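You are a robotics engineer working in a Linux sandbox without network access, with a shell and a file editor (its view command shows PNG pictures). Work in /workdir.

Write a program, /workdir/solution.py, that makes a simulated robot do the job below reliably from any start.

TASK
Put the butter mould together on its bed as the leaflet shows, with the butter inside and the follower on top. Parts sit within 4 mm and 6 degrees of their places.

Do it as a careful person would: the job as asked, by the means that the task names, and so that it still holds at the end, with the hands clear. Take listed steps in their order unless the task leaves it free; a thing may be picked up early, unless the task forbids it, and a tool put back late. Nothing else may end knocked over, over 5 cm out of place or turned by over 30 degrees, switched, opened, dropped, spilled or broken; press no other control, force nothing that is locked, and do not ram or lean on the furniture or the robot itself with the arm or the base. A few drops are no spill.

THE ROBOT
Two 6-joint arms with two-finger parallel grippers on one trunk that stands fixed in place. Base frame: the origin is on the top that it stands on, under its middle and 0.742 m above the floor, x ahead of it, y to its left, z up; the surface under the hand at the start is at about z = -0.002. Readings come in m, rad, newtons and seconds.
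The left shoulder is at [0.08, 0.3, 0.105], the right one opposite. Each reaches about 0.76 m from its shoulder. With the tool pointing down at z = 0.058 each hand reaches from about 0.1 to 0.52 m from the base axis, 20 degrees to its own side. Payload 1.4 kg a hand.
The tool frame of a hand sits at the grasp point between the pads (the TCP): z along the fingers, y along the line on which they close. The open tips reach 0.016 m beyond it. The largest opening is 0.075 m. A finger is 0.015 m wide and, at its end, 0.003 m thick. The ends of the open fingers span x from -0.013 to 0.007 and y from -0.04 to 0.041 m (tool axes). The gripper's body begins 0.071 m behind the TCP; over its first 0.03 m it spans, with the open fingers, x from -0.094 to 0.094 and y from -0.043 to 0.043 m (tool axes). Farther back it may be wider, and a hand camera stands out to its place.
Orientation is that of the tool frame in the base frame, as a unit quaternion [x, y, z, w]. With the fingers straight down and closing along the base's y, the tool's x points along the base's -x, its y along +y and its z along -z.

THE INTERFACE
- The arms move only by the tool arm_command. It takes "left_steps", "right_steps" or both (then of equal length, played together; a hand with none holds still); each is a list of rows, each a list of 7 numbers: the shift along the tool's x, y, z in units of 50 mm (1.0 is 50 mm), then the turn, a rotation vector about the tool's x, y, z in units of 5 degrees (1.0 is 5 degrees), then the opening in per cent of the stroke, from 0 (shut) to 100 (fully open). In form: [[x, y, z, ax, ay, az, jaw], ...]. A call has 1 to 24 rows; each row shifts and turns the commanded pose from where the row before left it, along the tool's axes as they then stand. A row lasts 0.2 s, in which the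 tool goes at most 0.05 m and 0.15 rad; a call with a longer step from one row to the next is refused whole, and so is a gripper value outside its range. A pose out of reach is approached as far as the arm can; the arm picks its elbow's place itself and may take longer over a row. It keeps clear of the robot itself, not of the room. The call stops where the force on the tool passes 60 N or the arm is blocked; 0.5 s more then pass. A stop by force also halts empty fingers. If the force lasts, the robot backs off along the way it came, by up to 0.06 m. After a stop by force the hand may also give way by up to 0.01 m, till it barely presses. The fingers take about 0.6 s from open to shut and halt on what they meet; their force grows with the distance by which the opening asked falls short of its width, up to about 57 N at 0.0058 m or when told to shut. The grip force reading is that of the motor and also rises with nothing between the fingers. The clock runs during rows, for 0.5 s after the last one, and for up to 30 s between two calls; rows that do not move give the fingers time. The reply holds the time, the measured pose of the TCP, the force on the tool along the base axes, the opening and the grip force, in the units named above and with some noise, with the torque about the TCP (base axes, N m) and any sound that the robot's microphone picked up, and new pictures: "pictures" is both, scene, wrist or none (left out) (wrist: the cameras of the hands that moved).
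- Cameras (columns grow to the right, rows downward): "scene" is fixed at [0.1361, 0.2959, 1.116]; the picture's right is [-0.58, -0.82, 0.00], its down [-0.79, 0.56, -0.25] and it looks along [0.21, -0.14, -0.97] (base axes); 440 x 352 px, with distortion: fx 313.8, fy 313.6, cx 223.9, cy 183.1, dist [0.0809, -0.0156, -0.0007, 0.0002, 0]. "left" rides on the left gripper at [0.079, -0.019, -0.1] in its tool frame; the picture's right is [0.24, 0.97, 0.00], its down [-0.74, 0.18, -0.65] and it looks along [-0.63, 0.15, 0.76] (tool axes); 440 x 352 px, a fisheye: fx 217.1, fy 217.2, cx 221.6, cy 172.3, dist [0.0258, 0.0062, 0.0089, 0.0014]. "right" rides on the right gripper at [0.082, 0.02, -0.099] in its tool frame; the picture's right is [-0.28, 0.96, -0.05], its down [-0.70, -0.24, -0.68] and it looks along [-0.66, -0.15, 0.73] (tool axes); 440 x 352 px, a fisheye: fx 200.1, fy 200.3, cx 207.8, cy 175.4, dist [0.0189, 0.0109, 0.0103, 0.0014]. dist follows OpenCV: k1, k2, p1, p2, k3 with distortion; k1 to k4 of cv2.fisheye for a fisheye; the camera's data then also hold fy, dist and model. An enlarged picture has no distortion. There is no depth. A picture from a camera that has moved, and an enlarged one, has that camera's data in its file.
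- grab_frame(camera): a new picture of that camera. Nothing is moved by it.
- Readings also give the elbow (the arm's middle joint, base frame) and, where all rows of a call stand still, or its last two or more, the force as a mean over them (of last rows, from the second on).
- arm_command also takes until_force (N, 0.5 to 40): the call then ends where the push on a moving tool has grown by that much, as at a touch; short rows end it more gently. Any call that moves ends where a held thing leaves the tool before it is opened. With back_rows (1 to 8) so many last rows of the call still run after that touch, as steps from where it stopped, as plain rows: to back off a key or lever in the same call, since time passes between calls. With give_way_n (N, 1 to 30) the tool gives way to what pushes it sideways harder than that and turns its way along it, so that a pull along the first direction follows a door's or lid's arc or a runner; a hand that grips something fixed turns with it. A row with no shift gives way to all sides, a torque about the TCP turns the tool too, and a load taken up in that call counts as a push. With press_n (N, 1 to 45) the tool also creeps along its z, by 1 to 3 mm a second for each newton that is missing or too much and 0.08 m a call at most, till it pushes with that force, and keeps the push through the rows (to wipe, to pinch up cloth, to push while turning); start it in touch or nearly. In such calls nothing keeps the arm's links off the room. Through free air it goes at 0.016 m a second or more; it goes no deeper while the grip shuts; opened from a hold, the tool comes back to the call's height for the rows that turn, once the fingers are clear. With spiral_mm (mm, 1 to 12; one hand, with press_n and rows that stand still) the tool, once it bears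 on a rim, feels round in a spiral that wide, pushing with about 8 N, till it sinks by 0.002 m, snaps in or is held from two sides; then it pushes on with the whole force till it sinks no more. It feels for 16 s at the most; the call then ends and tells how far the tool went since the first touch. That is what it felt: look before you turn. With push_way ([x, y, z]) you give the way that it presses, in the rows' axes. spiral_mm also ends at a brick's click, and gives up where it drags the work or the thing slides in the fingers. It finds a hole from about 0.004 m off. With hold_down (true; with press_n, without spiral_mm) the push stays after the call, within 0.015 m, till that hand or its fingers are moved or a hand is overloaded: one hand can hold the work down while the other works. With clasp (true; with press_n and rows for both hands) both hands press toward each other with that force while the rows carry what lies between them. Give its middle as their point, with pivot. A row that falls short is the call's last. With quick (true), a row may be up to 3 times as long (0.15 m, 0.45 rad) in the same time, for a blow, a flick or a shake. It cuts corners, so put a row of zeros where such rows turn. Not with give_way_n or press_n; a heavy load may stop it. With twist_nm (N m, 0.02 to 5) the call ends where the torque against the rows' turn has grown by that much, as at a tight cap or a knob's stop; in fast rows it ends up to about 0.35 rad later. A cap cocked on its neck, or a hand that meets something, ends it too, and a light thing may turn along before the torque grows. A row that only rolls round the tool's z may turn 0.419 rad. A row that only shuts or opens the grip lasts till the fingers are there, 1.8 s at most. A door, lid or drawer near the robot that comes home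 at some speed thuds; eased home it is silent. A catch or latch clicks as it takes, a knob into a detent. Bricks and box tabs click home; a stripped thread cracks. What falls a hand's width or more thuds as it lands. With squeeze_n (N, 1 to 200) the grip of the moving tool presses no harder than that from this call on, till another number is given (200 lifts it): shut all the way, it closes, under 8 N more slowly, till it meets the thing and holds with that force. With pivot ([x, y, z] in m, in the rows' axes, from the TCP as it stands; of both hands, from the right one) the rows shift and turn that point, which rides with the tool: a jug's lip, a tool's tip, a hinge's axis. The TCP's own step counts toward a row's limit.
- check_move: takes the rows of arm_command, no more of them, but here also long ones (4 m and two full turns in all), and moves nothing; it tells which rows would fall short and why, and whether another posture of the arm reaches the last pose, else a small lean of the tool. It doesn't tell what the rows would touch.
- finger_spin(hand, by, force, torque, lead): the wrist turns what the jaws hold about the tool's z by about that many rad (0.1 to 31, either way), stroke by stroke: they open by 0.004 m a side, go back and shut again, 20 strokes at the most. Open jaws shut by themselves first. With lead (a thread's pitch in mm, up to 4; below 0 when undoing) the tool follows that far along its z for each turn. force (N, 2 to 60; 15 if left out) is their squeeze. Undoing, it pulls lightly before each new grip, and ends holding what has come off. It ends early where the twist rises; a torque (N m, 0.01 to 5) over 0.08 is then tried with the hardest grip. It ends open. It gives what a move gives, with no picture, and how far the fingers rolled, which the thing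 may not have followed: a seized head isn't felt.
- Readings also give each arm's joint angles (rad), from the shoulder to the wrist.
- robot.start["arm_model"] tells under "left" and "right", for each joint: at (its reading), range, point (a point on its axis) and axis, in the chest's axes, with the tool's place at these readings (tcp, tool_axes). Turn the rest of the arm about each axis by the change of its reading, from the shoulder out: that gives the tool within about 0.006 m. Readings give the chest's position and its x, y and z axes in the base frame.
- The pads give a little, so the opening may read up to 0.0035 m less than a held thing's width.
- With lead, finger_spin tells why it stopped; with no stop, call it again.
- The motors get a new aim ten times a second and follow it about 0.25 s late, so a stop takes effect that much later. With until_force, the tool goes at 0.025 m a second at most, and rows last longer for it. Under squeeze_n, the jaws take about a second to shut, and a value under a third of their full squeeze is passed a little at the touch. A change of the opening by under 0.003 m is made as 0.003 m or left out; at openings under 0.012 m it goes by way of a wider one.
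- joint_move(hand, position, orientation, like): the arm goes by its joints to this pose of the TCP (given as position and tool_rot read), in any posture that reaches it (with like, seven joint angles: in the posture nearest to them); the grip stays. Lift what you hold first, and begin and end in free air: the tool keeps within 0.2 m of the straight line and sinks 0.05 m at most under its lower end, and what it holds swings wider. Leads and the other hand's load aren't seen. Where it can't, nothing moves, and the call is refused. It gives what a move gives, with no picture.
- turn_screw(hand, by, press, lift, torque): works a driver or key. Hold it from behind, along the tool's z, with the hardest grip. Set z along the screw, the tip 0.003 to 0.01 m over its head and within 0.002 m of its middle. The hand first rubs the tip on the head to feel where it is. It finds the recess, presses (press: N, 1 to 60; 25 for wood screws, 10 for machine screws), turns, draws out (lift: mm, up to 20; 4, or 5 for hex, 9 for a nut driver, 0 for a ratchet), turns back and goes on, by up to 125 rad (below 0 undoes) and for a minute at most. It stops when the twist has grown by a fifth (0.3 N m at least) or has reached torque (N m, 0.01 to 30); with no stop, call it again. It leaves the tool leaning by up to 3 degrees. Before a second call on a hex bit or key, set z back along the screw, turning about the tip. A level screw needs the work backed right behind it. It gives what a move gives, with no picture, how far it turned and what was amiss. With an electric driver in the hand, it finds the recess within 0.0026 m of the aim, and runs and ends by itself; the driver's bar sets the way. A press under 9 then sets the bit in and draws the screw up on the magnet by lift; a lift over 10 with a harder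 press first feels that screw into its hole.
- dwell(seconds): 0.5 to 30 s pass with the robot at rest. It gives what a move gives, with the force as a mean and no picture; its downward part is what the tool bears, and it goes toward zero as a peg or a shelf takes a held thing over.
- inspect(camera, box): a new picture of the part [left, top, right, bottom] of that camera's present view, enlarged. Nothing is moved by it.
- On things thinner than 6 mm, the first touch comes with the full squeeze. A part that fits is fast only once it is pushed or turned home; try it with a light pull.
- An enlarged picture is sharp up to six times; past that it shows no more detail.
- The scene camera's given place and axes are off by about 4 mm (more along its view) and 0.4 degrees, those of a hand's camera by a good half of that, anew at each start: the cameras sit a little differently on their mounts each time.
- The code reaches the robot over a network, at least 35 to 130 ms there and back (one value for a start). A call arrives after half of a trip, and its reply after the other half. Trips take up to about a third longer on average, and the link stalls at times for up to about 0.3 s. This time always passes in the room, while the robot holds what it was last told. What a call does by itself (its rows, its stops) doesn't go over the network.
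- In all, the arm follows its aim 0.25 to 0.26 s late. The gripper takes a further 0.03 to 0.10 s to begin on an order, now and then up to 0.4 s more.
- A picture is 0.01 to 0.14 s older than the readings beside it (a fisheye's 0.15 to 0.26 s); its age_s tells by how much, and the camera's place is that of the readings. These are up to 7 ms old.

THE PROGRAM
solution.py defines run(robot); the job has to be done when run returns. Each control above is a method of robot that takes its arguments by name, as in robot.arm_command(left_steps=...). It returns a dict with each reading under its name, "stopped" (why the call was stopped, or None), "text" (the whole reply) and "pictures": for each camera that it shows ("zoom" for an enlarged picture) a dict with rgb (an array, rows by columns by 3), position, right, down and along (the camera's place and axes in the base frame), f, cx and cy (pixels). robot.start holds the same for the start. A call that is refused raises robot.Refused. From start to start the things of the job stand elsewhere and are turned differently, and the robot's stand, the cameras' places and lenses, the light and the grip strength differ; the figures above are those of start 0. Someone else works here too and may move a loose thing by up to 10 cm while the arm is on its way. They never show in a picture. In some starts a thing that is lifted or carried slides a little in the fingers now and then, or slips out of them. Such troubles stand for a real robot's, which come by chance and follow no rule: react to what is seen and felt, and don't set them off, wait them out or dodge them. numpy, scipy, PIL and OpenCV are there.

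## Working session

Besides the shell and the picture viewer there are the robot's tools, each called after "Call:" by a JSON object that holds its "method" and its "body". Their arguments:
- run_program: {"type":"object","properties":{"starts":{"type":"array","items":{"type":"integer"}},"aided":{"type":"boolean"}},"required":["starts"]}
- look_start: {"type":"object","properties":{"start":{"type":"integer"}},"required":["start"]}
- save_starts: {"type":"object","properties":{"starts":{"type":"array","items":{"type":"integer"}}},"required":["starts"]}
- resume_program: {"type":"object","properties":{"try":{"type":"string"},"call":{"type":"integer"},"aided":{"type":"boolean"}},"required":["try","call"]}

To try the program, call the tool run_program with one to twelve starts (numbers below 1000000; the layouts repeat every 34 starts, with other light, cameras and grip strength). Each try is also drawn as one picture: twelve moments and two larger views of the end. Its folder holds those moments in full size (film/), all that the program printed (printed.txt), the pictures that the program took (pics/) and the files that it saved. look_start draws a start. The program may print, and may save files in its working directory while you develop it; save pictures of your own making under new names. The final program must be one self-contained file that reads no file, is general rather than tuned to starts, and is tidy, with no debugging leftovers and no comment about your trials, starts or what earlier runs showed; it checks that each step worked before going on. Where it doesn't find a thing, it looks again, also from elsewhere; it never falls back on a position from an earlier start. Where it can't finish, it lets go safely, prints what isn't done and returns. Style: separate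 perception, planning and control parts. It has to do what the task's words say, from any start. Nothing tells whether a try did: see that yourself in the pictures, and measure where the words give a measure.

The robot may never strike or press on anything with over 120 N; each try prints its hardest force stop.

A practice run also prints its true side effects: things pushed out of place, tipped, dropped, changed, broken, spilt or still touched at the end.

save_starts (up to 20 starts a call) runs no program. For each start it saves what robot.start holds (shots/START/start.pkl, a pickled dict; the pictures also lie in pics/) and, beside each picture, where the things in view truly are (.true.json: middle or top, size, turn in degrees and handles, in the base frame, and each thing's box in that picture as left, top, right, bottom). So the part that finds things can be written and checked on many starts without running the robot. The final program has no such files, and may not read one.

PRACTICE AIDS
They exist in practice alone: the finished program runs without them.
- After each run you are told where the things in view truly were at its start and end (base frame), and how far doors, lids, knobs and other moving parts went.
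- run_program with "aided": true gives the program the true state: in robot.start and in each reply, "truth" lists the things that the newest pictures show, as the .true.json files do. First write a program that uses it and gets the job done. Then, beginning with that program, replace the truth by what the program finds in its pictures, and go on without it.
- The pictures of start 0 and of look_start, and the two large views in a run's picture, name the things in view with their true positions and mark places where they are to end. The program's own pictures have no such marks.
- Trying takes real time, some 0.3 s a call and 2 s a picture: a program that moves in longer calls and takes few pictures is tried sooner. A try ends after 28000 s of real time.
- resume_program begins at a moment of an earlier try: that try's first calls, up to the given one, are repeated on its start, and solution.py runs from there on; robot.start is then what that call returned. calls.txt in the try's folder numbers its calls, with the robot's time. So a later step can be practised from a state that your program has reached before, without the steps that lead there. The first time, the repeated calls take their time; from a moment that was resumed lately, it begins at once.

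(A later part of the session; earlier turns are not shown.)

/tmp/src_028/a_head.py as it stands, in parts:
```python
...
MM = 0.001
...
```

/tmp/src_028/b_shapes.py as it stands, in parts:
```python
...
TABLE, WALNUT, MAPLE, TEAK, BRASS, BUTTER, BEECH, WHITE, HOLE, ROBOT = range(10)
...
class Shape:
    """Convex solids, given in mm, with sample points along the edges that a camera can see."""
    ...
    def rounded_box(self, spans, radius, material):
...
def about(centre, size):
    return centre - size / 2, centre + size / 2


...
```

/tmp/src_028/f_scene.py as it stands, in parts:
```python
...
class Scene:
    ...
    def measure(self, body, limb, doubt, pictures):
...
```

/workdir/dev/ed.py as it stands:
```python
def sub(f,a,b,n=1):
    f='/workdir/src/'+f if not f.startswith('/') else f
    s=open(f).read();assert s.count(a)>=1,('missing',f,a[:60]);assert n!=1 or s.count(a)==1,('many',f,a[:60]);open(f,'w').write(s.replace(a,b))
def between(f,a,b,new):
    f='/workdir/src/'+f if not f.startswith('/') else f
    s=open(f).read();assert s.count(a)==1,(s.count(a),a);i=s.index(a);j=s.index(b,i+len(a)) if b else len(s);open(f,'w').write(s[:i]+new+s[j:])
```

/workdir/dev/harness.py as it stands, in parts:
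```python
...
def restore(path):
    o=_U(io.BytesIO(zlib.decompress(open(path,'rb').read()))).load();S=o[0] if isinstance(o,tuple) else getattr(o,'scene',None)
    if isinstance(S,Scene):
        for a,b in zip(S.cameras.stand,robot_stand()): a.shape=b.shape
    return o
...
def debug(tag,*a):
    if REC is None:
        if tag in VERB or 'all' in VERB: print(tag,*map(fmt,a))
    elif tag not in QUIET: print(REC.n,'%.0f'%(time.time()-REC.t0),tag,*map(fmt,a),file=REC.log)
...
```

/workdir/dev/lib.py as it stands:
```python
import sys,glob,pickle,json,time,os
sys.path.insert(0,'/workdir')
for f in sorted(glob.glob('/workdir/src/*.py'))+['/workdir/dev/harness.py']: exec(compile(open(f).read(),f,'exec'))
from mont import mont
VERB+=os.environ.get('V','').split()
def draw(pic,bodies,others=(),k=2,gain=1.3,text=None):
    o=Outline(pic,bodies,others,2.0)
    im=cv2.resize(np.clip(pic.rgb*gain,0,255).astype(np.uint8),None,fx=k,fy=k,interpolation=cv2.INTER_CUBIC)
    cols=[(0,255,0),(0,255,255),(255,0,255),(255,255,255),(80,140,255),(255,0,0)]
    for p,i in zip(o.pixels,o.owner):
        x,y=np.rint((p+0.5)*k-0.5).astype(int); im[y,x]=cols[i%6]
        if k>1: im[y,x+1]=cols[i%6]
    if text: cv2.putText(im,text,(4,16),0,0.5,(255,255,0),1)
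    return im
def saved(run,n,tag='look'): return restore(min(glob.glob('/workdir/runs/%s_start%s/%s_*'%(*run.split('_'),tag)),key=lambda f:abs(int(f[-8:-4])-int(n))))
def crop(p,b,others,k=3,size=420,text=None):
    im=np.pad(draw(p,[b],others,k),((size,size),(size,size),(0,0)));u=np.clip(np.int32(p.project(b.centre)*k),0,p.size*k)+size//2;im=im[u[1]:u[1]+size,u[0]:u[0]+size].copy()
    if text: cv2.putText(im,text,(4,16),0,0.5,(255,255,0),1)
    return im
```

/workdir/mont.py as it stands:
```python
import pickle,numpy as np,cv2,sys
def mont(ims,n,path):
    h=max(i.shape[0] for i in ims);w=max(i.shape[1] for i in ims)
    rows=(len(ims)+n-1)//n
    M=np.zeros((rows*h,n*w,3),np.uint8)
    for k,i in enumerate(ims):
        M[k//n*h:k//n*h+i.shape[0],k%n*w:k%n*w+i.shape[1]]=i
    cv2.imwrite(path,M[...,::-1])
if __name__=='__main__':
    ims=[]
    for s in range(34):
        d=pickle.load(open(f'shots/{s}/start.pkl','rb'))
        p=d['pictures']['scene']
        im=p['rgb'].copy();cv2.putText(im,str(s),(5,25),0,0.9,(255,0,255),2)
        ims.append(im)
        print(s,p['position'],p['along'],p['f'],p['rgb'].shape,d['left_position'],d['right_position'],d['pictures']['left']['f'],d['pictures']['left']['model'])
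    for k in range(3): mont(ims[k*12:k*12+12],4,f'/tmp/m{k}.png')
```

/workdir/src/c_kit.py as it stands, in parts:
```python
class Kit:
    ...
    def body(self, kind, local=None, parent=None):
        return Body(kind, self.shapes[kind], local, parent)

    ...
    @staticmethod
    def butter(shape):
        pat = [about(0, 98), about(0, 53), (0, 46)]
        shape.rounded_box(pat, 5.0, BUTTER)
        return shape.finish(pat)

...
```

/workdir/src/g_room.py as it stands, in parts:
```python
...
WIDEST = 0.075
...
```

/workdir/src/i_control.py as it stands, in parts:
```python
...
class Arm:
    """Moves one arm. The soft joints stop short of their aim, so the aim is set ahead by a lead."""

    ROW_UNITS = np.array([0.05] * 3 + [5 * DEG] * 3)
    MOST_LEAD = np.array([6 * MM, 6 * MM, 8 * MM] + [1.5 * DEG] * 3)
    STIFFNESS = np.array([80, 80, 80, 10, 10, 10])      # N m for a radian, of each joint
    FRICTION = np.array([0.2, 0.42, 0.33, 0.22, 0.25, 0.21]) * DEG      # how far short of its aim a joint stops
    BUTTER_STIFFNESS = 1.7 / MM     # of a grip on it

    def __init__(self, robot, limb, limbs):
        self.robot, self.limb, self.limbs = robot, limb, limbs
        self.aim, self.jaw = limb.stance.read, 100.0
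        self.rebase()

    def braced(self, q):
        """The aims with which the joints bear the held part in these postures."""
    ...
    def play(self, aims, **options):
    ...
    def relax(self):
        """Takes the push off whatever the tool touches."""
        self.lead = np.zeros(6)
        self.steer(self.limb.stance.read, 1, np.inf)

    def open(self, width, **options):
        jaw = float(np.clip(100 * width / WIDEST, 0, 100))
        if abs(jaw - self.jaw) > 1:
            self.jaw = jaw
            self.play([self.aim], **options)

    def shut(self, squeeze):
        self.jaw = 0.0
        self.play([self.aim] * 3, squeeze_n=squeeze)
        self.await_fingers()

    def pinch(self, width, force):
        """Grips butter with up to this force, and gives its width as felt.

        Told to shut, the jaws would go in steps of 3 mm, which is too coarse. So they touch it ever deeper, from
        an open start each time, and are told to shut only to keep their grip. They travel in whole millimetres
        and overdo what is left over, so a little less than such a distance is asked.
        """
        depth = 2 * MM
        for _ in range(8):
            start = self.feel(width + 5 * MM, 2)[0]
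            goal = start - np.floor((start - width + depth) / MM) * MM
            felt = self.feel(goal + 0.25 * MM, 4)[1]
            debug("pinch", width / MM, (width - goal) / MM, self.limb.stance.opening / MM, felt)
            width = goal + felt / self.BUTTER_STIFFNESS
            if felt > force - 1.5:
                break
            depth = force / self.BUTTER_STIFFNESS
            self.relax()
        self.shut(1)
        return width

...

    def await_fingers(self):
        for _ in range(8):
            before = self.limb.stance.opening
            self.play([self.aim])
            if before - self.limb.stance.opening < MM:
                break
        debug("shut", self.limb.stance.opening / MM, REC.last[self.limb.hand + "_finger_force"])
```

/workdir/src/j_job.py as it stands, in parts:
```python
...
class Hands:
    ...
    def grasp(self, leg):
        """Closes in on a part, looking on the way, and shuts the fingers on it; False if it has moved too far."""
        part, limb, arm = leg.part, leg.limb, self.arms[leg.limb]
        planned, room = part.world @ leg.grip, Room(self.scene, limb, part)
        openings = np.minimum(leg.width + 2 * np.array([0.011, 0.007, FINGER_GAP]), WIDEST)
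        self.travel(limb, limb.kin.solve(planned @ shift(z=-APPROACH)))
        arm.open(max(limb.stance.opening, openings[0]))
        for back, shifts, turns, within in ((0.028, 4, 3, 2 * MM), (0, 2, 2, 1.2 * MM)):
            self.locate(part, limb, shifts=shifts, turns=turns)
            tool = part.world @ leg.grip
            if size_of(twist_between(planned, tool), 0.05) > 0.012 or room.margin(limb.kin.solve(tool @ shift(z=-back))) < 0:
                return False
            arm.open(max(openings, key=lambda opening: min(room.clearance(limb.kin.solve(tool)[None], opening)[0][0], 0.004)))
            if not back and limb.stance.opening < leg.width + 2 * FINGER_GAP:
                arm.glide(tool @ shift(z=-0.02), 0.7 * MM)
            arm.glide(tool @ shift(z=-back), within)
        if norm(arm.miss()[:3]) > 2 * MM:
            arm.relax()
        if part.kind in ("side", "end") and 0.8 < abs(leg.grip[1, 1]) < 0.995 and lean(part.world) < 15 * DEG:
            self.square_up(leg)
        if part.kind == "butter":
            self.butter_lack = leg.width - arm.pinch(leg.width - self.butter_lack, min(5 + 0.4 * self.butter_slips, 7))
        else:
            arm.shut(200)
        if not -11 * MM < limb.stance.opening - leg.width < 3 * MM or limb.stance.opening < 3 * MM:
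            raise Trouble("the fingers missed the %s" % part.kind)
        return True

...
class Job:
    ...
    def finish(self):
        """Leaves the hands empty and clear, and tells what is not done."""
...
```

View /tmp/a.png

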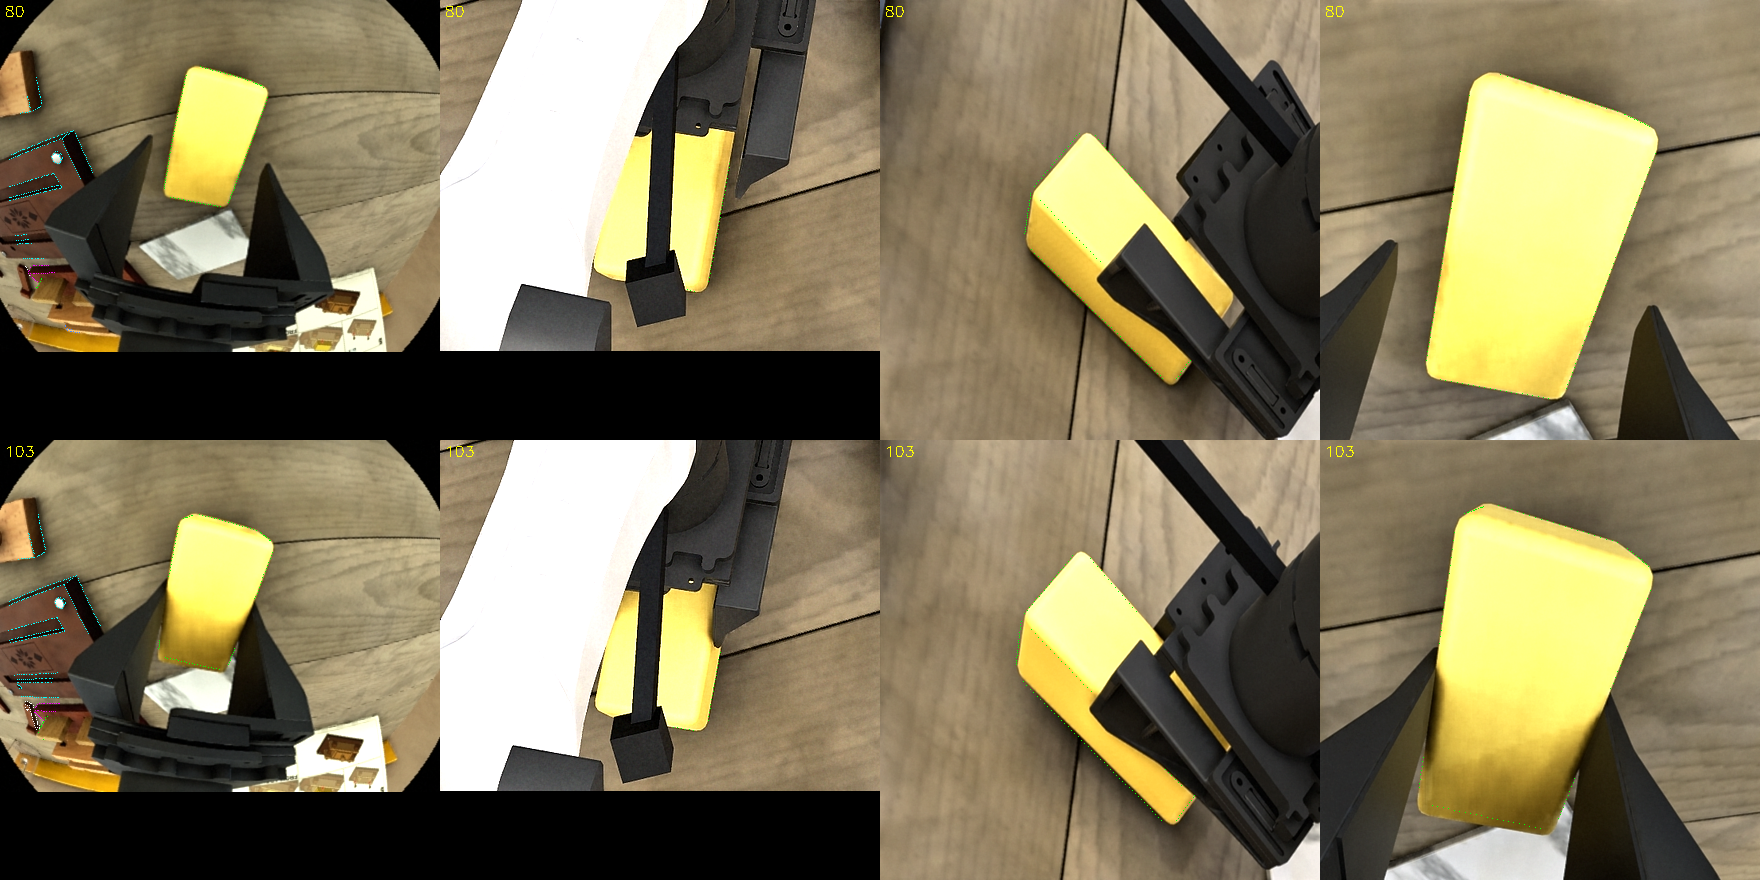

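```bash
cd /workdir && sed -n 1,30p src/c_kit.py; sed -n '/^class Shape/,/def box/p;/def finish/,/^class\|^def/p' src/b_shapes.py | head -70; grep -n "\.shape\b.*=\|\.hue\|kit.shapes\|Kit(" src/*.py | cut -c1-190; sed -n '/^class Body/,/^class /p' src/d_vision.py | head -40
```

```text
class Kit:
    """The mould's parts at one scale, and where they belong on the bed and in the holder.

    The bed's frame has its origin in the middle of the mould's floor, x along the grooves and
    y toward the pin holes. A part's origin is in the middle of its underside; a bar's lies under
    its head, with x toward the tip, and a pin's in its head, with z away from the tip.
    """

    MASSES = dict(side=0.14, end=0.03, bar=0.03, pin=0.05, butter=0.22, follower=0.08, block=0.08)

    def __init__(self, scale):
        self.scale, self.mm = scale, scale * MM
        spacings = dict(bed=2, holder=3, side=1.5, end=1.5, bar=1, pin=0.7, butter=2, follower=1.5, block=2)
        self.shapes = {kind: getattr(self, kind)(Shape(scale, spacing)) for kind, spacing in spacings.items()}

    def at(self, x=0.0, y=0.0, z=0.0, degrees=0.0):
        return shift(x * self.mm, y * self.mm, z * self.mm) @ turn(z=degrees * DEG)

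    def body(self, kind, local=None, parent=None):
        return Body(kind, self.shapes[kind], local, parent)

    @staticmethod
    def bed(shape):
        plate = [about(0, 269.6), (-75, 80), (-22, 0)]
        shape.box(plate, WALNUT, [[about(0, 211.6), about(y, 17.2), (-8, 1)] for y in (-37, 37)])
        bolts = list(itertools.product((-122, 122), (-60, 65)))
        for x, y in bolts:
            shape.solid([(x + 5.6 * np.sin(a), y + 5.6 * np.cos(a), z)
class Shape:
    """Convex solids, given in mm, with sample points along the edges that a camera can see."""

    def __init__(self, scale=1.0, spacing=1.5):
        self.mm, self.spacing = scale * MM, spacing
        self.hulls, self.materials, self.planes, self.lines, self.blocks = [], [], [], [], []

    def line(self, a, b, radius=(0, 0), outward=(0, 0, 0), hand=0, crease=False):
        """An edge. With a radius it is the outline of a rounded part, on one hand of its core."""
        a, b = np.array(a, float), np.array(b, float)
        count = max(1, int(norm(b - a) / self.spacing))
        for share in (np.arange(count) + 0.5) / count:
            self.lines.append([*(a + share * (b - a)), *unit(b - a), radius[0] + share * (radius[1] - radius[0]),
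                               *outward, hand, crease])

    def ring(self, x, y, z, radius):
        for a in np.linspace(0, 2 * np.pi, int(2 * np.pi * radius / self.spacing) + 4, endpoint=False):
            c, s = np.cos(a), np.sin(a)
            self.lines.append([x + radius * c, y + radius * s, z, -s, c, 0, 0, 0, 0, 0, 0, 0])

    def solid(self, points, material, edges=True):
        hull = ConvexHull(np.array(points, float))
        self.hulls.append(hull.points[hull.vertices] * self.mm)
        self.materials.append(material)
        self.planes.append(np.unique(hull.equations.round(5), axis=0))
        for i, j in [(i, j) for i, near in enumerate(hull.neighbors) for j in near if edges and i < j]:
            if hull.equations[i, :3] @ hull.equations[j, :3] < 0.8:
                self.line(*hull.points[np.intersect1d(hull.simplices[i], hull.simplices[j])], crease=True)

    def box(self, spans, material, cuts=(), edges=True):
    def finish(self, *blocks):
        """Packs the shape for use; blocks are the boxes that a hand has to keep off."""
        rows = np.array(self.lines, float).reshape(-1, 12)
        rows = rows[np.unique((rows[:, [0, 1, 2, 10]] * (1, 1, 1, 9) / self.spacing * 1.5).round(), axis=0,
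                              return_index=True)[1]]
        across = unit(np.cross(rows[:, 3:6], (0.21, 0.47, 0.86)))
        filled = 0
        for a in np.arange(8) * np.pi / 4:
            probe = rows[:, :3] + 0.3 * (np.cos(a) * across + np.sin(a) * np.cross(rows[:, 3:6], across))
            filled = filled + np.any([(probe @ p[:, :3].T + p[:, 3]).max(1, initial=-9) < 0 for p in self.planes], 0)
        rows = rows[(rows[:, 11] == 0) | ((filled != 4) & (filled != 8))]
        self.cores, self.tangents, self.radii = rows[:, :3] * self.mm, rows[:, 3:6], rows[:, 6] * self.mm
        self.outwards, self.hands = rows[:, 7:10], rows[:, 10]
        self.owners = np.concatenate([np.full(len(p), i) for i, p in enumerate(self.planes)])
        self.planes = np.concatenate(self.planes) * (1, 1, 1, self.mm) + (0, 0, 0, 0.02 * MM)
        self.materials, self.hue = np.array(self.materials), Hue(self.materials[0])
        self.corners = np.concatenate(self.hulls)
        self.centre = (self.corners.min(0) + self.corners.max(0)) / 2
        self.radius = norm(self.corners - self.centre).max()
        self.blocks = np.array(blocks, float).reshape(-1, 3, 2) * self.mm
        return self

    def edges(self, eye):
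        """Edge points and their directions as seen from a point, hidden ones included."""
        sight = unit(self.cores - eye)
        aside = unit(np.cross(self.tangents, sight)) * self.hands[:, None]
        bevel = norm(self.outwards) > 0
        facing = np.where(self.hands == 0, -(sight * self.outwards).sum(1) - 0.1, (aside * self.outwards).sum(1))
        keep = ~bevel | (facing > 0.707)
        points = self.cores + self.radii[:, None] * np.where(self.hands[:, None] == 0, self.outwards, aside)
        return points[keep], self.tangents[keep]

    def cast(self, eye, rays):
        """For each ray, one over the length to its first hit (0 for none) and the material there."""
        near, material = np.zeros(len(rays)), np.zeros(len(rays), int)
        to_centre = self.centre - eye
        aimed = np.flatnonzero(norm(np.cross(unit(rays), to_centre)) < self.radius)
        height = self.planes[:, :3] @ eye + self.planes[:, 3]
        front = height > 0
        solids = np.intersect1d(self.owners[front], self.owners[~front])
src/b_shapes.py:125:        self.materials, self.hue = np.array(self.materials), Hue(self.materials[0])
src/b_shapes.py:212:        self.kind, self.shape = kind, shape
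src/d_vision.py:24:            rows, columns = np.indices(self.valid.shape, sparse=True)
src/e_search.py:151:            suits = 0.0 if body.kind == "leaflet" else body.shape.hue.suits(tints, np.median(tints, 0))
src/e_search.py:162:        like = in_batches(lambda tints, ground: likeness(np.float32(tints), shape.hue, ground), 64, self.tints, self.ground)
src/e_search.py:272:    rim, unsure = rim & (which < 0).reshape(inside.shape), 0.3 * (rim & (which >= 0).reshape(inside.shape)).sum()
src/e_search.py:274:    like = likeness(tints, body.shape.hue, None if picture.ground is None else sample(picture.ground, grid))
src/f_scene.py:181:        self.kit, self.bed, self.holder, self.bodies = Kit(1.0), None, None, []
src/f_scene.py:236:        self.level, self.kit = values[2], Kit(values[4])
src/f_scene.py:499:            body.shape.hue.learn(tints)
src/g_room.py:25:        work = np.concatenate([apply(body.world, body.shape.corners) for body in scene.bodies if body.kind != "leaflet"]
src/h_route.py:45:        width, top = np.ptp(kit.shapes[kind].blocks[0, 1:], axis=1) / kit.mm
src/h_route.py:57:            gaps = gaps_to(kit.shapes[kind].blocks, apply(grip, balls[:, :3])) - balls[:, 3]
src/h_route.py:453:        block = min(part.shape.blocks, key=lambda block: (way @ block).min())
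```

```bash
cd /workdir && cat > /tmp/sq.py <<'E'
exec(open('/workdir/dev/lib.py').read())
for RUN in ('058_379','058_377'):
  L=[l.split() for l in open('runs/%s_start%s/log.txt'%tuple(RUN.split('_'))) if 'look butter held' in l][1:3]
  for l in L:
    n=int(l[0]);out=[]
    for dl,dw,dh in ((0,0,0),(0,-2,0),(0,-2.5,0),(1.5,-2,.8),(2,-2,1),(3,-2,1.5)):
        S,b,limb,doubt,P=restore(min(glob.glob('runs/%s_start%s/look_*'%tuple(RUN.split('_'))),key=lambda f:abs(int(f[-8:-4])-int(n))))
        sh=Shape(S.kit.scale,2);pat=[about(0,98+dl),about(0,53+dw),(-dh/2,46+dh/2)];sh.rounded_box(pat,5.,BUTTER);sh.finish(pat);sh.hue=b.shape.hue;b.shape=sh
        w0=b.world;VERB[:]=['look'];print(RUN,n,dl,dw,dh,end=' ');ok=S.measure(b,limb,doubt,P)
E
OMP_NUM_THREADS=1 python /tmp/sq.py 2>&1 | cut -c1-135
```

```text
058_379 103 0 0 0 look butter held 4 0.65 352 0.76 0.99 all 0.64 body [-0.19 -1.01 -4.69 -1.89 -0.09 -0.37] hand [0.04 0.35 -0.26 -0.11
058_379 103 0 -2 0 look butter held 4 0.77 344 0.86 1.00 all 0.70 body [0.18 1.07 -0.05 0.79 -0.02 -0.35] hand [-0.11 0.46 -0.03 -0.00 
058_379 103 0 -2.5 0 look butter held 4 0.75 352 0.86 1.00 all 0.69 body [0.36 1.05 0.45 0.64 -0.28 -0.33] hand [-0.16 0.32 0.03 -0.00 
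058_379 103 1.5 -2 0.8 look butter held 4 0.71 351 0.86 1.00 all 0.67 body [-0.53 0.48 -1.29 -0.07 -0.34 -0.31] hand [-0.13 0.46 0.06 0
058_379 103 2 -2 1 look butter held 4 0.68 357 0.85 1.00 all 0.65 body [-0.87 0.60 -0.83 0.07 -0.03 -0.34] hand [-0.11 0.45 0.04 0.02 0
058_379 103 3 -2 1.5 look butter held 4 0.66 346 0.85 1.00 all 0.64 body [-1.44 0.44 -1.00 -0.17 0.06 -0.34] hand [-0.11 0.43 0.04 0.01
058_379 150 0 0 0 look butter held 4 0.64 338 0.84 0.99 all 0.62 body [-0.50 -0.98 -4.58 -1.23 -0.01 -0.14] hand [-0.13 0.34 -0.44 -0.0
058_379 150 0 -2 0 look butter held 4 0.76 332 0.84 1.00 all 0.68 body [-0.18 0.57 0.01 0.69 0.09 -0.09] hand [-0.26 0.30 -0.19 0.05 -0
058_379 150 0 -2.5 0 look butter held 4 0.75 336 0.84 1.00 all 0.68 body [0.00 0.55 0.48 0.55 -0.23 -0.08] hand [-0.30 0.17 -0.13 0.05 
058_379 150 1.5 -2 0.8 look butter held 4 0.71 342 0.84 1.00 all 0.66 body [-0.87 0.01 -1.27 -0.12 -0.27 -0.06] hand [-0.27 0.28 -0.13 
058_379 150 2 -2 1 look butter held 4 0.68 345 0.84 1.00 all 0.64 body [-1.17 -0.16 -1.36 -0.39 -0.23 -0.07] hand [-0.27 0.25 -0.11 0.0
058_379 150 3 -2 1.5 look butter held 4 0.65 346 0.83 1.00 all 0.63 body [-1.75 -0.08 -1.10 -0.27 0.10 -0.06] hand [-0.26 0.27 -0.14 0.
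058_377 120 0 0 0 look butter held 4 0.47 463 0.90 0.99 all 0.56 body [-0.60 0.17 -1.56 -1.20 2.67 -0.94] hand [0.08 1.00 -0.66 -0.09 0
058_377 120 0 -2 0 look butter held 4 0.65 464 0.93 1.00 all 0.62 body [0.46 0.79 0.06 0.24 0.24 -0.16] hand [0.33 0.13 0.39 -0.06 0.10
058_377 120 0 -2.5 0 look butter held 4 0.66 472 0.93 1.00 all 0.62 body [0.75 0.83 0.53 0.23 -0.15 -0.03] hand [0.22 0.01 0.81 -0.01 0
058_377 120 1.5 -2 0.8 look butter held 4 0.59 479 0.93 1.00 all 0.59 body [-0.16 0.77 -0.79 0.25 -0.21 -0.15] hand [1.59 -0.04 -0.95 -
058_377 120 2 -2 1 look butter held 4 0.54 494 0.93 1.00 all 0.58 body [-0.46 0.29 -1.22 -0.26 -0.85 0.22] hand [0.44 0.26 -0.01 -0.10 
058_377 120 3 -2 1.5 look butter held 4 0.50 490 0.92 1.00 all 0.57 body [-1.19 0.59 -0.87 0.07 -0.15 0.07] hand [0.34 0.40 -0.11 -0.08
058_377 160 0 0 0 look butter held 4 0.47 468 0.92 0.99 all 0.56 body [-1.48 -0.11 -2.15 -1.19 2.64 -0.84] hand [-0.29 0.40 -0.41 -0.08
058_377 160 0 -2 0 look butter held 4 0.65 472 0.92 1.00 all 0.62 body [-0.36 0.67 -0.44 0.52 0.24 0.00] hand [-0.18 -0.36 0.65 -0.00 -
058_377 160 0 -2.5 0 look butter held 4 0.65 481 0.93 1.00 all 0.61 body [-0.08 0.70 0.05 0.51 -0.18 0.16] hand [-0.31 -0.49 1.05 0.04 
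058_377 160 1.5 -2 0.8 look butter held 4 0.59 482 0.93 1.00 all 0.58 body [-0.97 0.61 -1.26 0.50 -0.19 0.05] hand [0.93 -0.49 -0.52 -0
058_377 160 2 -2 1 look butter held 4 0.54 505 0.92 1.00 all 0.58 body [-1.24 0.20 -1.69 0.06 -0.76 0.37] hand [-0.07 -0.23 0.21 -0.05 
058_377 160 3 -2 1.5 look butter held 4 0.50 500 0.92 1.00 all 0.57 body [-1.98 0.30 -1.41 0.11 -0.25 0.26] hand [-0.09 -0.18 0.16 -0.0
```

```bash
cd /workdir && sed -n '/^class Scene/,$p' src/f_scene.py
```

```text
class Scene:
    """Where everything is. The world frame is the base frame, pinned to the bolted-down bed."""

    WORK_MIDDLE, WORK_RADIUS = np.array([0.33, 0.0]), 0.62
    CELL = 0.01
    LOOSE = ("butter", "follower", "block", "bar", "bar", "pin", "pin")

    def __init__(self, cameras):
        self.cameras, self.level = cameras, -0.004
        self.kit, self.bed, self.holder, self.bodies = Kit(1.0), None, None, []
        self.cells = np.stack(np.meshgrid(np.arange(-10, 90), np.arange(-70, 70)), -1) * self.CELL
        self.bare = np.zeros(self.cells.shape[:2], np.float32)
        self.interest = np.zeros(self.bare.shape)       # how likely it is that something missing lies there
        self.region = np.zeros(self.bare.shape)         # the same before any look
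        self.lost, self.facings, self.random = [], {}, np.random.default_rng(0)

    def of_kind(self, kind):
        return [body for body in self.bodies if body.kind == kind]

    def top_view(self, picture, centre=WORK_MIDDLE, radius=WORK_RADIUS):
        return TopView(picture, self.level, np.maximum(centre[:2] - radius, (-0.12, -1)), centre[:2] + radius)

    def is_bare(self, points):
        """Tells for each point whether a camera has seen the bare table under it."""
        return sample(self.bare, (points[..., :2] - self.cells[0, 0]) / self.CELL) > 0.6

    def sight_bed(self, picture):
        """The pose, as seen in one picture, of a bed of standard size."""
        bed, best = self.kit.body("bed"), (0.3, None, None)
        for _, guess in self.top_view(picture).guesses([bed], [], 4):
            for degrees in (0, 180):
                bed.local = guess @ self.kit.at(degrees=degrees)
                sight = np.append(apply(inverse(bed.local), picture.eye), (0, 0, 0)) * 0.045
                fit = Fit([picture], [bed], [], {bed: spread(6, (2, 2, 4)) + np.outer(sight, sight)})
                support, count = fit.search(1000).search().refine().support()
                if count > 150 and support > best[0]:
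                    best = support, bed.local, fit.covariance(bed)
        return best

    def find_bed(self, pictures):
        """Finds the bed's place and the kit's size, and by the bed the cameras' true places."""
        sights = [(picture, *self.sight_bed(picture)) for picture in pictures]
        sights = sorted([sight for sight in sights if sight[2] is not None], key=lambda sight: -sight[1])
        if not sights:
            return False
        first = sights[0][2]
        sights = [sight for sight in sights if norm(twist_between(first, sight[2]) * (5, 5, 0, 5, 5, 5)) < 1]

        def placed(values):
            return shift(*values[:2], values[2] + 22 * MM * values[4]) @ turn(z=values[3])

        def scaled(picture, seen, scale):
            return pose(seen[:3, :3], picture.eye + scale * (seen[:3, 3] - picture.eye))

        def misfit(values):
            out = [(values[2] - self.level) / 0.005, (values[4] - 1) / 0.05]
            for picture, _, seen, doubt in sights:
                mover = picture.mover
                into = carry(inverse(seen) @ mover.world)
                root = np.linalg.cholesky(into @ mover.doubt @ into.T + 4 * doubt)
                out += list(np.linalg.solve(root, twist_between(placed(values), scaled(picture, seen, values[4]))))
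            return out

        values = optimize.least_squares(misfit, [*first[:2, 3], self.level, heading(first), 1.0], loss="soft_l1", f_scale=2).x
        self.level, self.kit = values[2], Kit(values[4])
        self.bed = self.kit.body("bed", placed(values))
        self.bodies.append(self.bed)
        away = (self.cells - values[:2]) @ self.bed.local[:2, :2] - (0, 0.04)
        self.interest, self.region = (np.exp(-((away / size) ** 4).sum(-1)) for size in ((0.48, 0.3), (0.55, 0.36)))
        self.region *= self.region > 0.15
        for picture, _, seen, _ in sights:
            self.register(picture, self.bed.local @ inverse(scaled(picture, seen, values[4])) @ picture.mover.local)
        return True

    def aim(self, picture, marks, guess=None):
        """A camera's place as known things show it, and the doubt of its expected place, which is larger if that is far off."""
        mover, options = picture.mover, []
        guess = mover.local if guess is None else guess
        if isinstance(mover, Stance):
            mover.expect()
        for doubt in (mover.doubt, 3 * mover.doubt + spread(4, 0.5)) if marks else ():
            fit = Fit([picture], marks, self.bodies, {mover: 2 * doubt})
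            mover.local = guess
            support = fit.resume().search(1200).search().refine().support()[0]
            options.append((support if options else max(support + 0.05, 0.33), mover.local, doubt))
            anchored = self.bed in marks and fit.support(self.bed)[1] > 60
            fit.undo()
            if not anchored:
                break
        debug("aim", *[(option[0], md(twist_between(mover.local, option[1]))) for option in options if option[0] >= options[0][0]])
        return max(options, key=lambda option: option[0], default=(0, mover.local, mover.doubt))[1:]

    def register(self, picture, guess=None):
        """Corrects a camera's place by the things whose places are known."""
        mover, (guess, doubt) = picture.mover, self.aim(picture, self.marks(), guess)
        fit = Fit([picture], self.marks(), self.bodies, {mover: doubt})
        mover.local = guess
        support, count = fit.resume().refine().support()
        if support < 0.25 or count < 60:
            fit.undo()
            return False
        self.trust(fit, mover)
        return True

    def marks(self):
        return [body for body in self.bodies if body.kind != "leaflet" and not isinstance(body.parent, Stance)]

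    @staticmethod
    def trust(fit, mover):
        mover.doubt = fit.covariance(mover)
        if isinstance(mover, Stance):
            index = fit.frames.index(mover)
            mover.limb.calibration.learn(mover, fit.first[index], fit.priors[index])

    def find_holder(self, pictures):
        holder = self.kit.body("holder")
        boards = [self.kit.body(kind, where, holder) for kind, where in self.kit.in_holder()]
        guesses = [(*guess, [picture]) for picture in pictures
                   for guess in self.top_view(picture, self.bed.centre, 0.55).guesses([holder] + boards, self.bodies, 8)]
        if self.weigh([holder] + boards, [guess[1:] for guess in guesses if guess[0] > 0.3], pictures):
            self.holder = holder
            for board in boards:
                board.attach(None)
                board.doubt = spread((2, 1.5, 1), (1, 0.5, 1))

    def find_leaflet(self, pictures):
        """Breeds places, headings and sizes of the card till it is white inside and not white around."""
        across, along = np.array([-40, -14, -5, 5, 14, 40, 110]), np.linspace(-0.9, 0.9, 7)
        spots = [(sign * (210 - d), 153 + 153 * t, d) for sign in (-1, 1) for d in across for t in along]
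        spots += [(210 * t, 153 + sign * (153 - d), d) for sign in (-1, 1) for d in across for t in along]
        x, up, inside = np.array(spots).T
        points = np.column_stack([x, np.where(up > 0, 0.5, 1) * up, 0.866 * np.maximum(up, 0)]) * MM
        maps = []
        for picture in pictures:
            small = picture.reduced(3)
            coarse = np.stack(np.meshgrid(*(np.arange(1.5, n, 4) for n in small.size)), -1)
            free = cast(small.robot + self.bodies, small.eye, small.rays(coarse.reshape(-1, 2)))[2] < 0
            free = cv2.resize(np.float32(free).reshape(coarse.shape[:2]), tuple(small.size)) * small.valid
            white = (tint(small.rgb) - picture.table) @ (1, -0.8, 0)
            white = np.tanh(4 * white / np.clip(np.percentile(white, 98), 0.25, 0.7) - 2)
            maps.append((small, np.float32(white * free)))

        def scores(trials):
            turned = np.einsum("nij,pj->npi", axis_turns(2, trials[:, 2]), points) * trials[:, 3, None, None]
            placed = turned + np.column_stack([trials[:, :2], np.full(len(trials), self.level)])[:, None]
            whites = sum(sample(white, small.project(placed)) for small, white in maps)
            return whites @ np.where(inside > 0, 1, -0.7) / len(points) - 3 * (trials[:, 3] - 1) ** 2

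        random = np.random.default_rng(0)
        middle = np.array([*self.bed.centre[:2], heading(self.bed.local), 1.0])
        trials = middle + random.uniform(-1, 1, (4000, 4)) * (0.75, 0.75, 0.7, 0.07)
        for width in np.geomspace(1.2, 0.05, 20):
            trials = trials[np.argsort(-in_batches(scores, 250, trials))[:30]]
            steps = random.normal(size=(450, 4)) * (0.04, 0.04, 0.15, 0.04) * width
            trials = np.vstack([trials, np.repeat(trials, 15, 0) + steps])
        x, y, angle, scale = trials[0]
        debug("found", "leaflet", scores(trials[:1]), scale)
        if scores(trials[:1])[0] > 0.15:
            self.bodies.append(leaflet(scale, shift(x, y, self.level) @ turn(z=angle)))

    def evidence(self, picture, group, doubt):
        """Fits a group to one picture and tells how much speaks for it there, or against it if below zero."""
        support, count = Fit([picture], group, self.bodies, {group[0]: doubt}).search().refine().support()
        colour, share, _ = colour_match(picture, group[0], self.bodies + group[1:])
        debug("ev", support, count, colour, share)
        return (support + colour - 0.8 - 2 * max(0.27 - support, 0)) * min(count / 60, 1) * share

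    def weigh(self, group, guesses, pictures):
        """Tries poses of group[0], on which the others ride, and adds them to the scene if one is borne out.

        Each guess comes with the pictures to which it is fitted first.
        """
        body, best, tried = group[0], (0.1, None, None), []
        tilt = dict(holder=1, pin=8).get(body.kind, 4)
        for guess, sources in guesses:
            body.local = guess
            doubt = level_doubt(body, (5, 5, tilt / 2), (tilt, tilt, 7))
            support, count = Fit(sources, group, self.bodies, {body: doubt}).search().refine().support()
            where, worth = body.local, 0
            if support < 0.15 or any(norm(twist_between(old, where) * (20, 20, 20, 1, 1, 1)) < 0.05 for old in tried):
                continue
            tried.append(where)
            for picture in pictures:
                worth += max(self.evidence(picture, group, doubt / len(sources)), -0.3)
                body.local = where
            strayed = [norm((old.centre - body.centre)[:2]) for old in self.lost if old.kind == body.kind]
            if strayed:      # it is likely to be near by, and perhaps on other things, where colour tells little
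                worth += 6 * min(support - 0.29, 0.14) * min(count / 400, 1) - 0.6 * min(min(strayed) / 0.4, 1) ** 2
            elif body.kind in self.LOOSE:
                worth -= 8 * self.buried(body)
            if body.kind == "follower" and lean(where) > 150 * DEG:      # its knob hardly shows against its plate
                worth /= 2
            debug("seek", body.kind, support, count, worth, body.centre / MM)
            if worth > 0.1 and worth + support > best[0]:
                best = worth + support, where, doubt
        if best[1] is None:
            return False
        debug("found", body.kind, best[0])
        body.local, body.doubt = best[1], best[2] / 2
        self.bodies += group
        return True

    def seek(self, kind, clues):
        """Looks all over for one thing, and most of all round the place where one like it was lost."""
        body, random = self.kit.body(kind), self.random
        before = [old for old in self.lost if old.kind == kind]
        cells = random.choice(self.cells.reshape(-1, 2), 100000, p=(self.region / self.region.sum()).ravel())
        places = np.vstack([old.centre[:2] + random.normal(size=(8000, 2)) * 0.055 for old in before[-1:]] + [cells])
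        places += random.uniform(-0.005, 0.005, places.shape)
        relief, rests = Relief(self.marks() + self.cameras.stand[:3], self.level), self.kit.rests(kind, bool(before))
        for clue in clues:
            clue.tune(body.shape, clue.lens.eye[2] - self.level - 0.05)
        found = dragnet(body.shape, rests[:1] * 2 + rests, clues, relief, places[bool(before) | (relief.under(places) < self.level + MM)], random)
        debug("net", kind, *["%.2f" % score + fmt(apply(where, body.shape.centre) / MM) for score, where in found[:4]])
        guesses = [where for score, where in found if score > max(0.5 * found[0][0], 0.25)]
        if before:
            known = [old.local for old in before] + [self.bed.local @ seat for seat in self.kit.seats().get(kind, [])]
            guesses += [where for where in known if all(norm(apply(where, body.shape.centre) - other.centre) > 0.01 for other in self.bodies)]
        pictures = [clue.picture for clue in clues]
        if self.weigh([body], [(guess, pictures) for guess in guesses], pictures) and before:
            self.lost.remove(min(before, key=lambda old: norm(old.centre - body.centre)))

    def lose(self, body):
        """Forgets where a thing is; it will be sought first round its last place."""
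        debug("LOST", body.kind, body.world)
        self.bodies.remove(body)
        self.lost.append(body)
        self.interest += 5 * np.exp(-(norm(self.cells - body.centre[:2]) / 0.14) ** 2)

    def blind_spots(self):
        """Points of the table on which something missing may lie, and weights that tell how likely that is."""
        points = np.pad(self.cells.reshape(-1, 2), ((0, 0), (0, 1)), constant_values=self.level + 0.008)
        weights = self.interest * (gaps_between(self.bodies + self.cameras.stand, points) > 0).reshape(self.bare.shape)
        weights = (weights ** 2 / (ndimage.uniform_filter(weights, 9) + 1e-9)).ravel()
        chosen, counts = np.unique(np.searchsorted(np.cumsum(weights), np.arange(0.5, 200) / 200 * weights.sum()), return_counts=True)
        return points[chosen], counts.astype(float)

    def note(self, picture, bare):
        """Keeps track of where the table has been seen, and how closely."""
        points = np.pad(self.cells, ((0, 0), (0, 0), (0, 1)), constant_values=self.level + 0.008)
        rays = points - picture.eye
        hidden = cast(self.bodies + picture.robot, picture.eye, rays.reshape(-1, 3))[0].reshape(bare.shape) > 1
        closeness = np.minimum(0.3 / norm(rays), 1) ** 2 * picture.shows(picture.project(points))
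        self.interest *= 1 - np.maximum(0.7 * bare ** 3, np.where(hidden, 0.25, 0.8) * closeness)
        self.bare = np.maximum(self.bare, bare)

    def missing(self):
        found = [body.kind for body in self.bodies]
        wanted = ("bed", "holder", "leaflet") + ("side", "side", "end", "end") * bool(self.holder) + self.LOOSE
        return [kind for i, kind in enumerate(wanted) if wanted[:i + 1].count(kind) > found.count(kind)]

    def survey(self, pictures):
        """Looks in the pictures for all that has not been found yet."""
        if not self.bed and not self.find_bed(pictures):
            return
        placed = [picture for picture in pictures if self.register(picture)]
        if not self.holder:
            self.find_holder(placed)
            placed = [picture for picture in pictures if picture in placed or self.register(picture)]
        placed = [picture for picture in pictures if picture in placed or np.trace(picture.mover.doubt) < 1e-3]
        bare = {picture: self.top_view(picture, self.bed.centre, 0.55).bare(self.cells) for picture in placed}
        if "leaflet" in self.missing() and placed:
            self.find_leaflet(placed)
        sought, falls = [kind for kind in self.missing() if kind in Kit.MASSES and placed], self.lost[-1:] * bool(placed)
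        clues = [Clues(picture, self.bodies) for picture in placed if sought]
        for kind in sought:
            self.seek(kind, clues)
        for fallen in falls:
            self.muster(fallen.centre, placed)
        for picture in placed:
            self.note(picture, bare[picture])

    def muster(self, place, pictures):
        """Checks on the loose things round a place where something has fallen."""
        for mark in [mark for mark in self.marks() if norm((mark.centre - place)[:2]) < 0.25 < 2 * norm(mark.centre - self.bed.centre)]:
            fit = Fit(pictures, [mark], self.bodies, {mark: level_doubt(mark, 1.5, 1)}).refine()
            support, count = fit.support()
            fit.undo()
            debug("muster", mark.kind, support, count)
            if support < 0.27 and count > 150 and not self.follow(mark, pictures) and support < 0.14 and mark is not self.holder:
                self.lose(mark)

    def balance(self, picture):
        """Finds the table's tint in a picture."""
        pixels = np.stack(np.meshgrid(*(np.linspace(0, n, 30) for n in picture.size)), -1).reshape(-1, 2)
        pixels = pixels[picture.shows(pixels)]
        near = norm(picture.on_level(pixels, self.level) - self.bed.centre) < 0.55
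        pixels = pixels[near & (cast(self.bodies + picture.robot, picture.eye, picture.rays(pixels))[2] < 0)]
        picture.table = TopView.commonest(tint(picture.colours(pixels)))
        return picture

    def locate(self, body, limb, doubt, site=None):
        """Measures a thing, lying or held, against the hand and a site; False if it is not about there."""
        points = body.shape.corners + np.sign(body.shape.corners - body.shape.centre) * 6 * MM
        points = np.concatenate([apply(where, points) for where in (body.world, site) if where is not None])
        pictures = [self.balance(self.cameras.whole(limb.hand))] + self.cameras.close_ups(points)
        debug_save("look", (self, body, limb, doubt, pictures), self.kit)
        found = self.measure(body, limb, doubt, pictures)
        if found and body.kind == "side" and site is None:
            self.face(body, pictures)
        return found

    def measure(self, body, limb, doubt, pictures):
        stance, wide, held = limb.stance, pictures[0], body is limb.held
        marks = sorted([mark for mark in self.marks() if mark is not body],
                       key=lambda mark: norm(mark.centre - body.centre) - mark.shape.radius)
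        marks = [mark for mark in marks if wide.shows(wide.project(apply(mark.world, mark.shape.corners))).any()][:7]
        sighted, prior = self.aim(wide, marks + [body] * (not held))
        free = {picture.mover: picture.mover.doubt + spread(0.3, 0.02) for picture in pictures}
        free.update({mark: mark.doubt for mark in marks if mark is not self.bed})
        free.update({stance: prior, body: doubt})
        fit = Fit(pictures, [body] + marks, self.bodies, free)
        stance.local = sighted
        Fit(pictures, [body], self.bodies, {body: doubt}).search(800).search()
        fit.resume().refine((3.0, 2.0, 1.0))
        strays = [mark for mark in marks if mark is not self.bed and fit.support(mark)[0] < 0.24 and fit.support(mark)[1] > 50]
        debug("marks", *["%s:%.2f/%d" % (m.kind[:3], *fit.support(m)) for m in marks])
        if strays:
            fit.bodies = [other for other in fit.bodies if other not in strays]
            fit.refine((3.0, 1.0))
        support, count = fit.support(body)
        colour, share, tints = colour_match(wide, body, [other for other in self.bodies if other is not body])
        debug("look", body.kind, "held" * held, len(pictures), support, count, colour, share, "all", fit.support()[0], "body", md(twist_between(fit.first[fit.frames.index(body)], body.local)), "hand", md(twist_between(fit.first[fit.frames.index(stance)], stance.local)))
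        if count < 25 or support + 0.5 * share * min(colour - 0.2, 0) < 0.23 or not held and self.buried(body) > 0.5:
            fit.undo()
            return False
        if support > 0.33 and share > 0.6:
            body.shape.hue.learn(tints)
        for frame, first in zip(fit.frames, fit.first):
            if frame is stance or frame is body.parent:
                self.trust(fit, frame)
            elif frame is body or frame in fit.bodies and fit.support(frame)[1] > 80:
                frame.doubt, frame.misses = fit.covariance(frame) + level_doubt(frame, 0.4, 0.2), 0
            else:
                frame.local = first
        for mark in strays:
            self.follow(mark, pictures)
        return True

    def buried(self, body):
        """The share of a thing that seems to lie inside the table or other things."""
        points = apply(body.world, dots(body.shape, 0.006))
        inside = gaps_between([mark for mark in self.marks() if mark is not body], points) < -3 * MM
        return np.mean(inside | (points[:, 2] < self.level - 6 * MM))

    def follow(self, mark, pictures):
        """Finds a thing again that has shifted a little, or else counts it as missed."""
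        doubt = level_doubt(mark, (8, 8, 1), (1, 1, 6)) + spread(0, (10 * (mark.kind in ("side", "end")), 0, 0))
        fit = Fit(pictures, [mark], self.bodies, {mark: doubt}).search(800).search().refine()
        support, count = fit.support()
        debug("follow", mark.kind, support, count, md(twist_between(fit.first[0], mark.local)))
        if support > 0.38 and count > 80:
            mark.doubt, mark.misses = level_doubt(mark, 2, 1), 0
        else:
            fit.undo()
            mark.misses += 1
        return mark.misses == 0

    def face(self, side, pictures):
        """Gathers evidence of which way round a long side is; only its housings and mortises tell."""
        first, options, fits = side.local, [], []
        for flip in self.kit.flips("side"):
            side.local = first @ flip
            support, count = Fit(pictures, [side], self.bodies, {side: level_doubt(side, 1, 0.5)}).refine().support()
            options.append(side.local if options else first)
            fits.append((support, count))
        supports, counts = np.transpose(fits)
        votes = 0.7 * self.facings.get(side, np.array([20.0, 0, 0, 0])) + (supports - 0.2) * counts * (supports.max() > 0.35)
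        debug("face", votes)
        side.local, self.facings[side] = options[votes.argmax()], votes[np.arange(4) ^ votes.argmax()]
```

```bash
cd /workdir && python - <<'E'
exec(open('dev/ed.py').read())
between('i_control.py','        depth = 2 * MM\n','    def await_fingers','''        depth = 2.3 * MM
        for _ in range(8):
            start = self.feel(width + 5 * MM, 2)[0]
            goal = start - np.floor((start - width + depth) / MM) * MM
            felt = self.feel(goal + 0.25 * MM, 4)[1]
            debug("pinch", width / MM, (width - goal) / MM, self.limb.stance.opening / MM, felt)
            width, depth = goal + felt / self.BUTTER_STIFFNESS, force / self.BUTTER_STIFFNESS
            if felt > force - 1.5:
                break
            with contextlib.suppress(Trouble):
                self.relax()
        self.shut(float(np.clip(felt - 2.3, 1, 5)))
        return width

    def feel(self, width, readings):
        """Sends the jaws to an opening; gives the opening that they reach and their force."""
        self.jaw = float(min(100 * width / WIDEST, 100))
        with contextlib.suppress(Trouble):      # the robot may take a faint touch for a slip
            self.play([self.aim] * 2, squeeze_n=200)
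        replies = [self.robot.dwell(seconds=0.5) for _ in range(readings)]
        return np.mean([[reply[self.limb.hand + name] for name in ("_grip_width", "_finger_force")] for reply in replies], axis=0)

''')
sub('i_control.py','BUTTER_STIFFNESS = 1.7 / MM','BUTTER_STIFFNESS = 1.85 / MM')
sub('j_job.py','min(5 + 0.4 * self.butter_slips, 7)','min(6.1 + 0.5 * self.butter_slips, 8)')
sub('c_kit.py','''    def butter(shape):
        pat = [about(0, 98), about(0, 53), (0, 46)]''','''    def butter(shape, width=53):
        pat = [about(0, 98), about(0, width), (0, 46)]''')
sub('c_kit.py','''for kind, spacing in spacings.items()}
''','''for kind, spacing in spacings.items()}
        self.pinched_butter = self.butter(Shape(scale, 2), 50.7)
        self.pinched_butter.hue = self.shapes["butter"].hue
''')
sub('f_scene.py','''False if it is not about there."""
        points = body''','''False if it is not about there."""
        if body.kind == "butter":
            body.shape = self.kit.pinched_butter if body.parent and abs(body.local[1, 1]) > 0.7 else self.kit.shapes["butter"]
        points = body''')
E
grep -n "dwell\|__getattr__" dev/harness.py; ./mk.sh '{"hook":"h_lift.py","steps":0,"n":20,"v":[0,0,0,0,0,0,1,2,3,4]}'
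```

```text
40:    def __getattr__(s,name):
```

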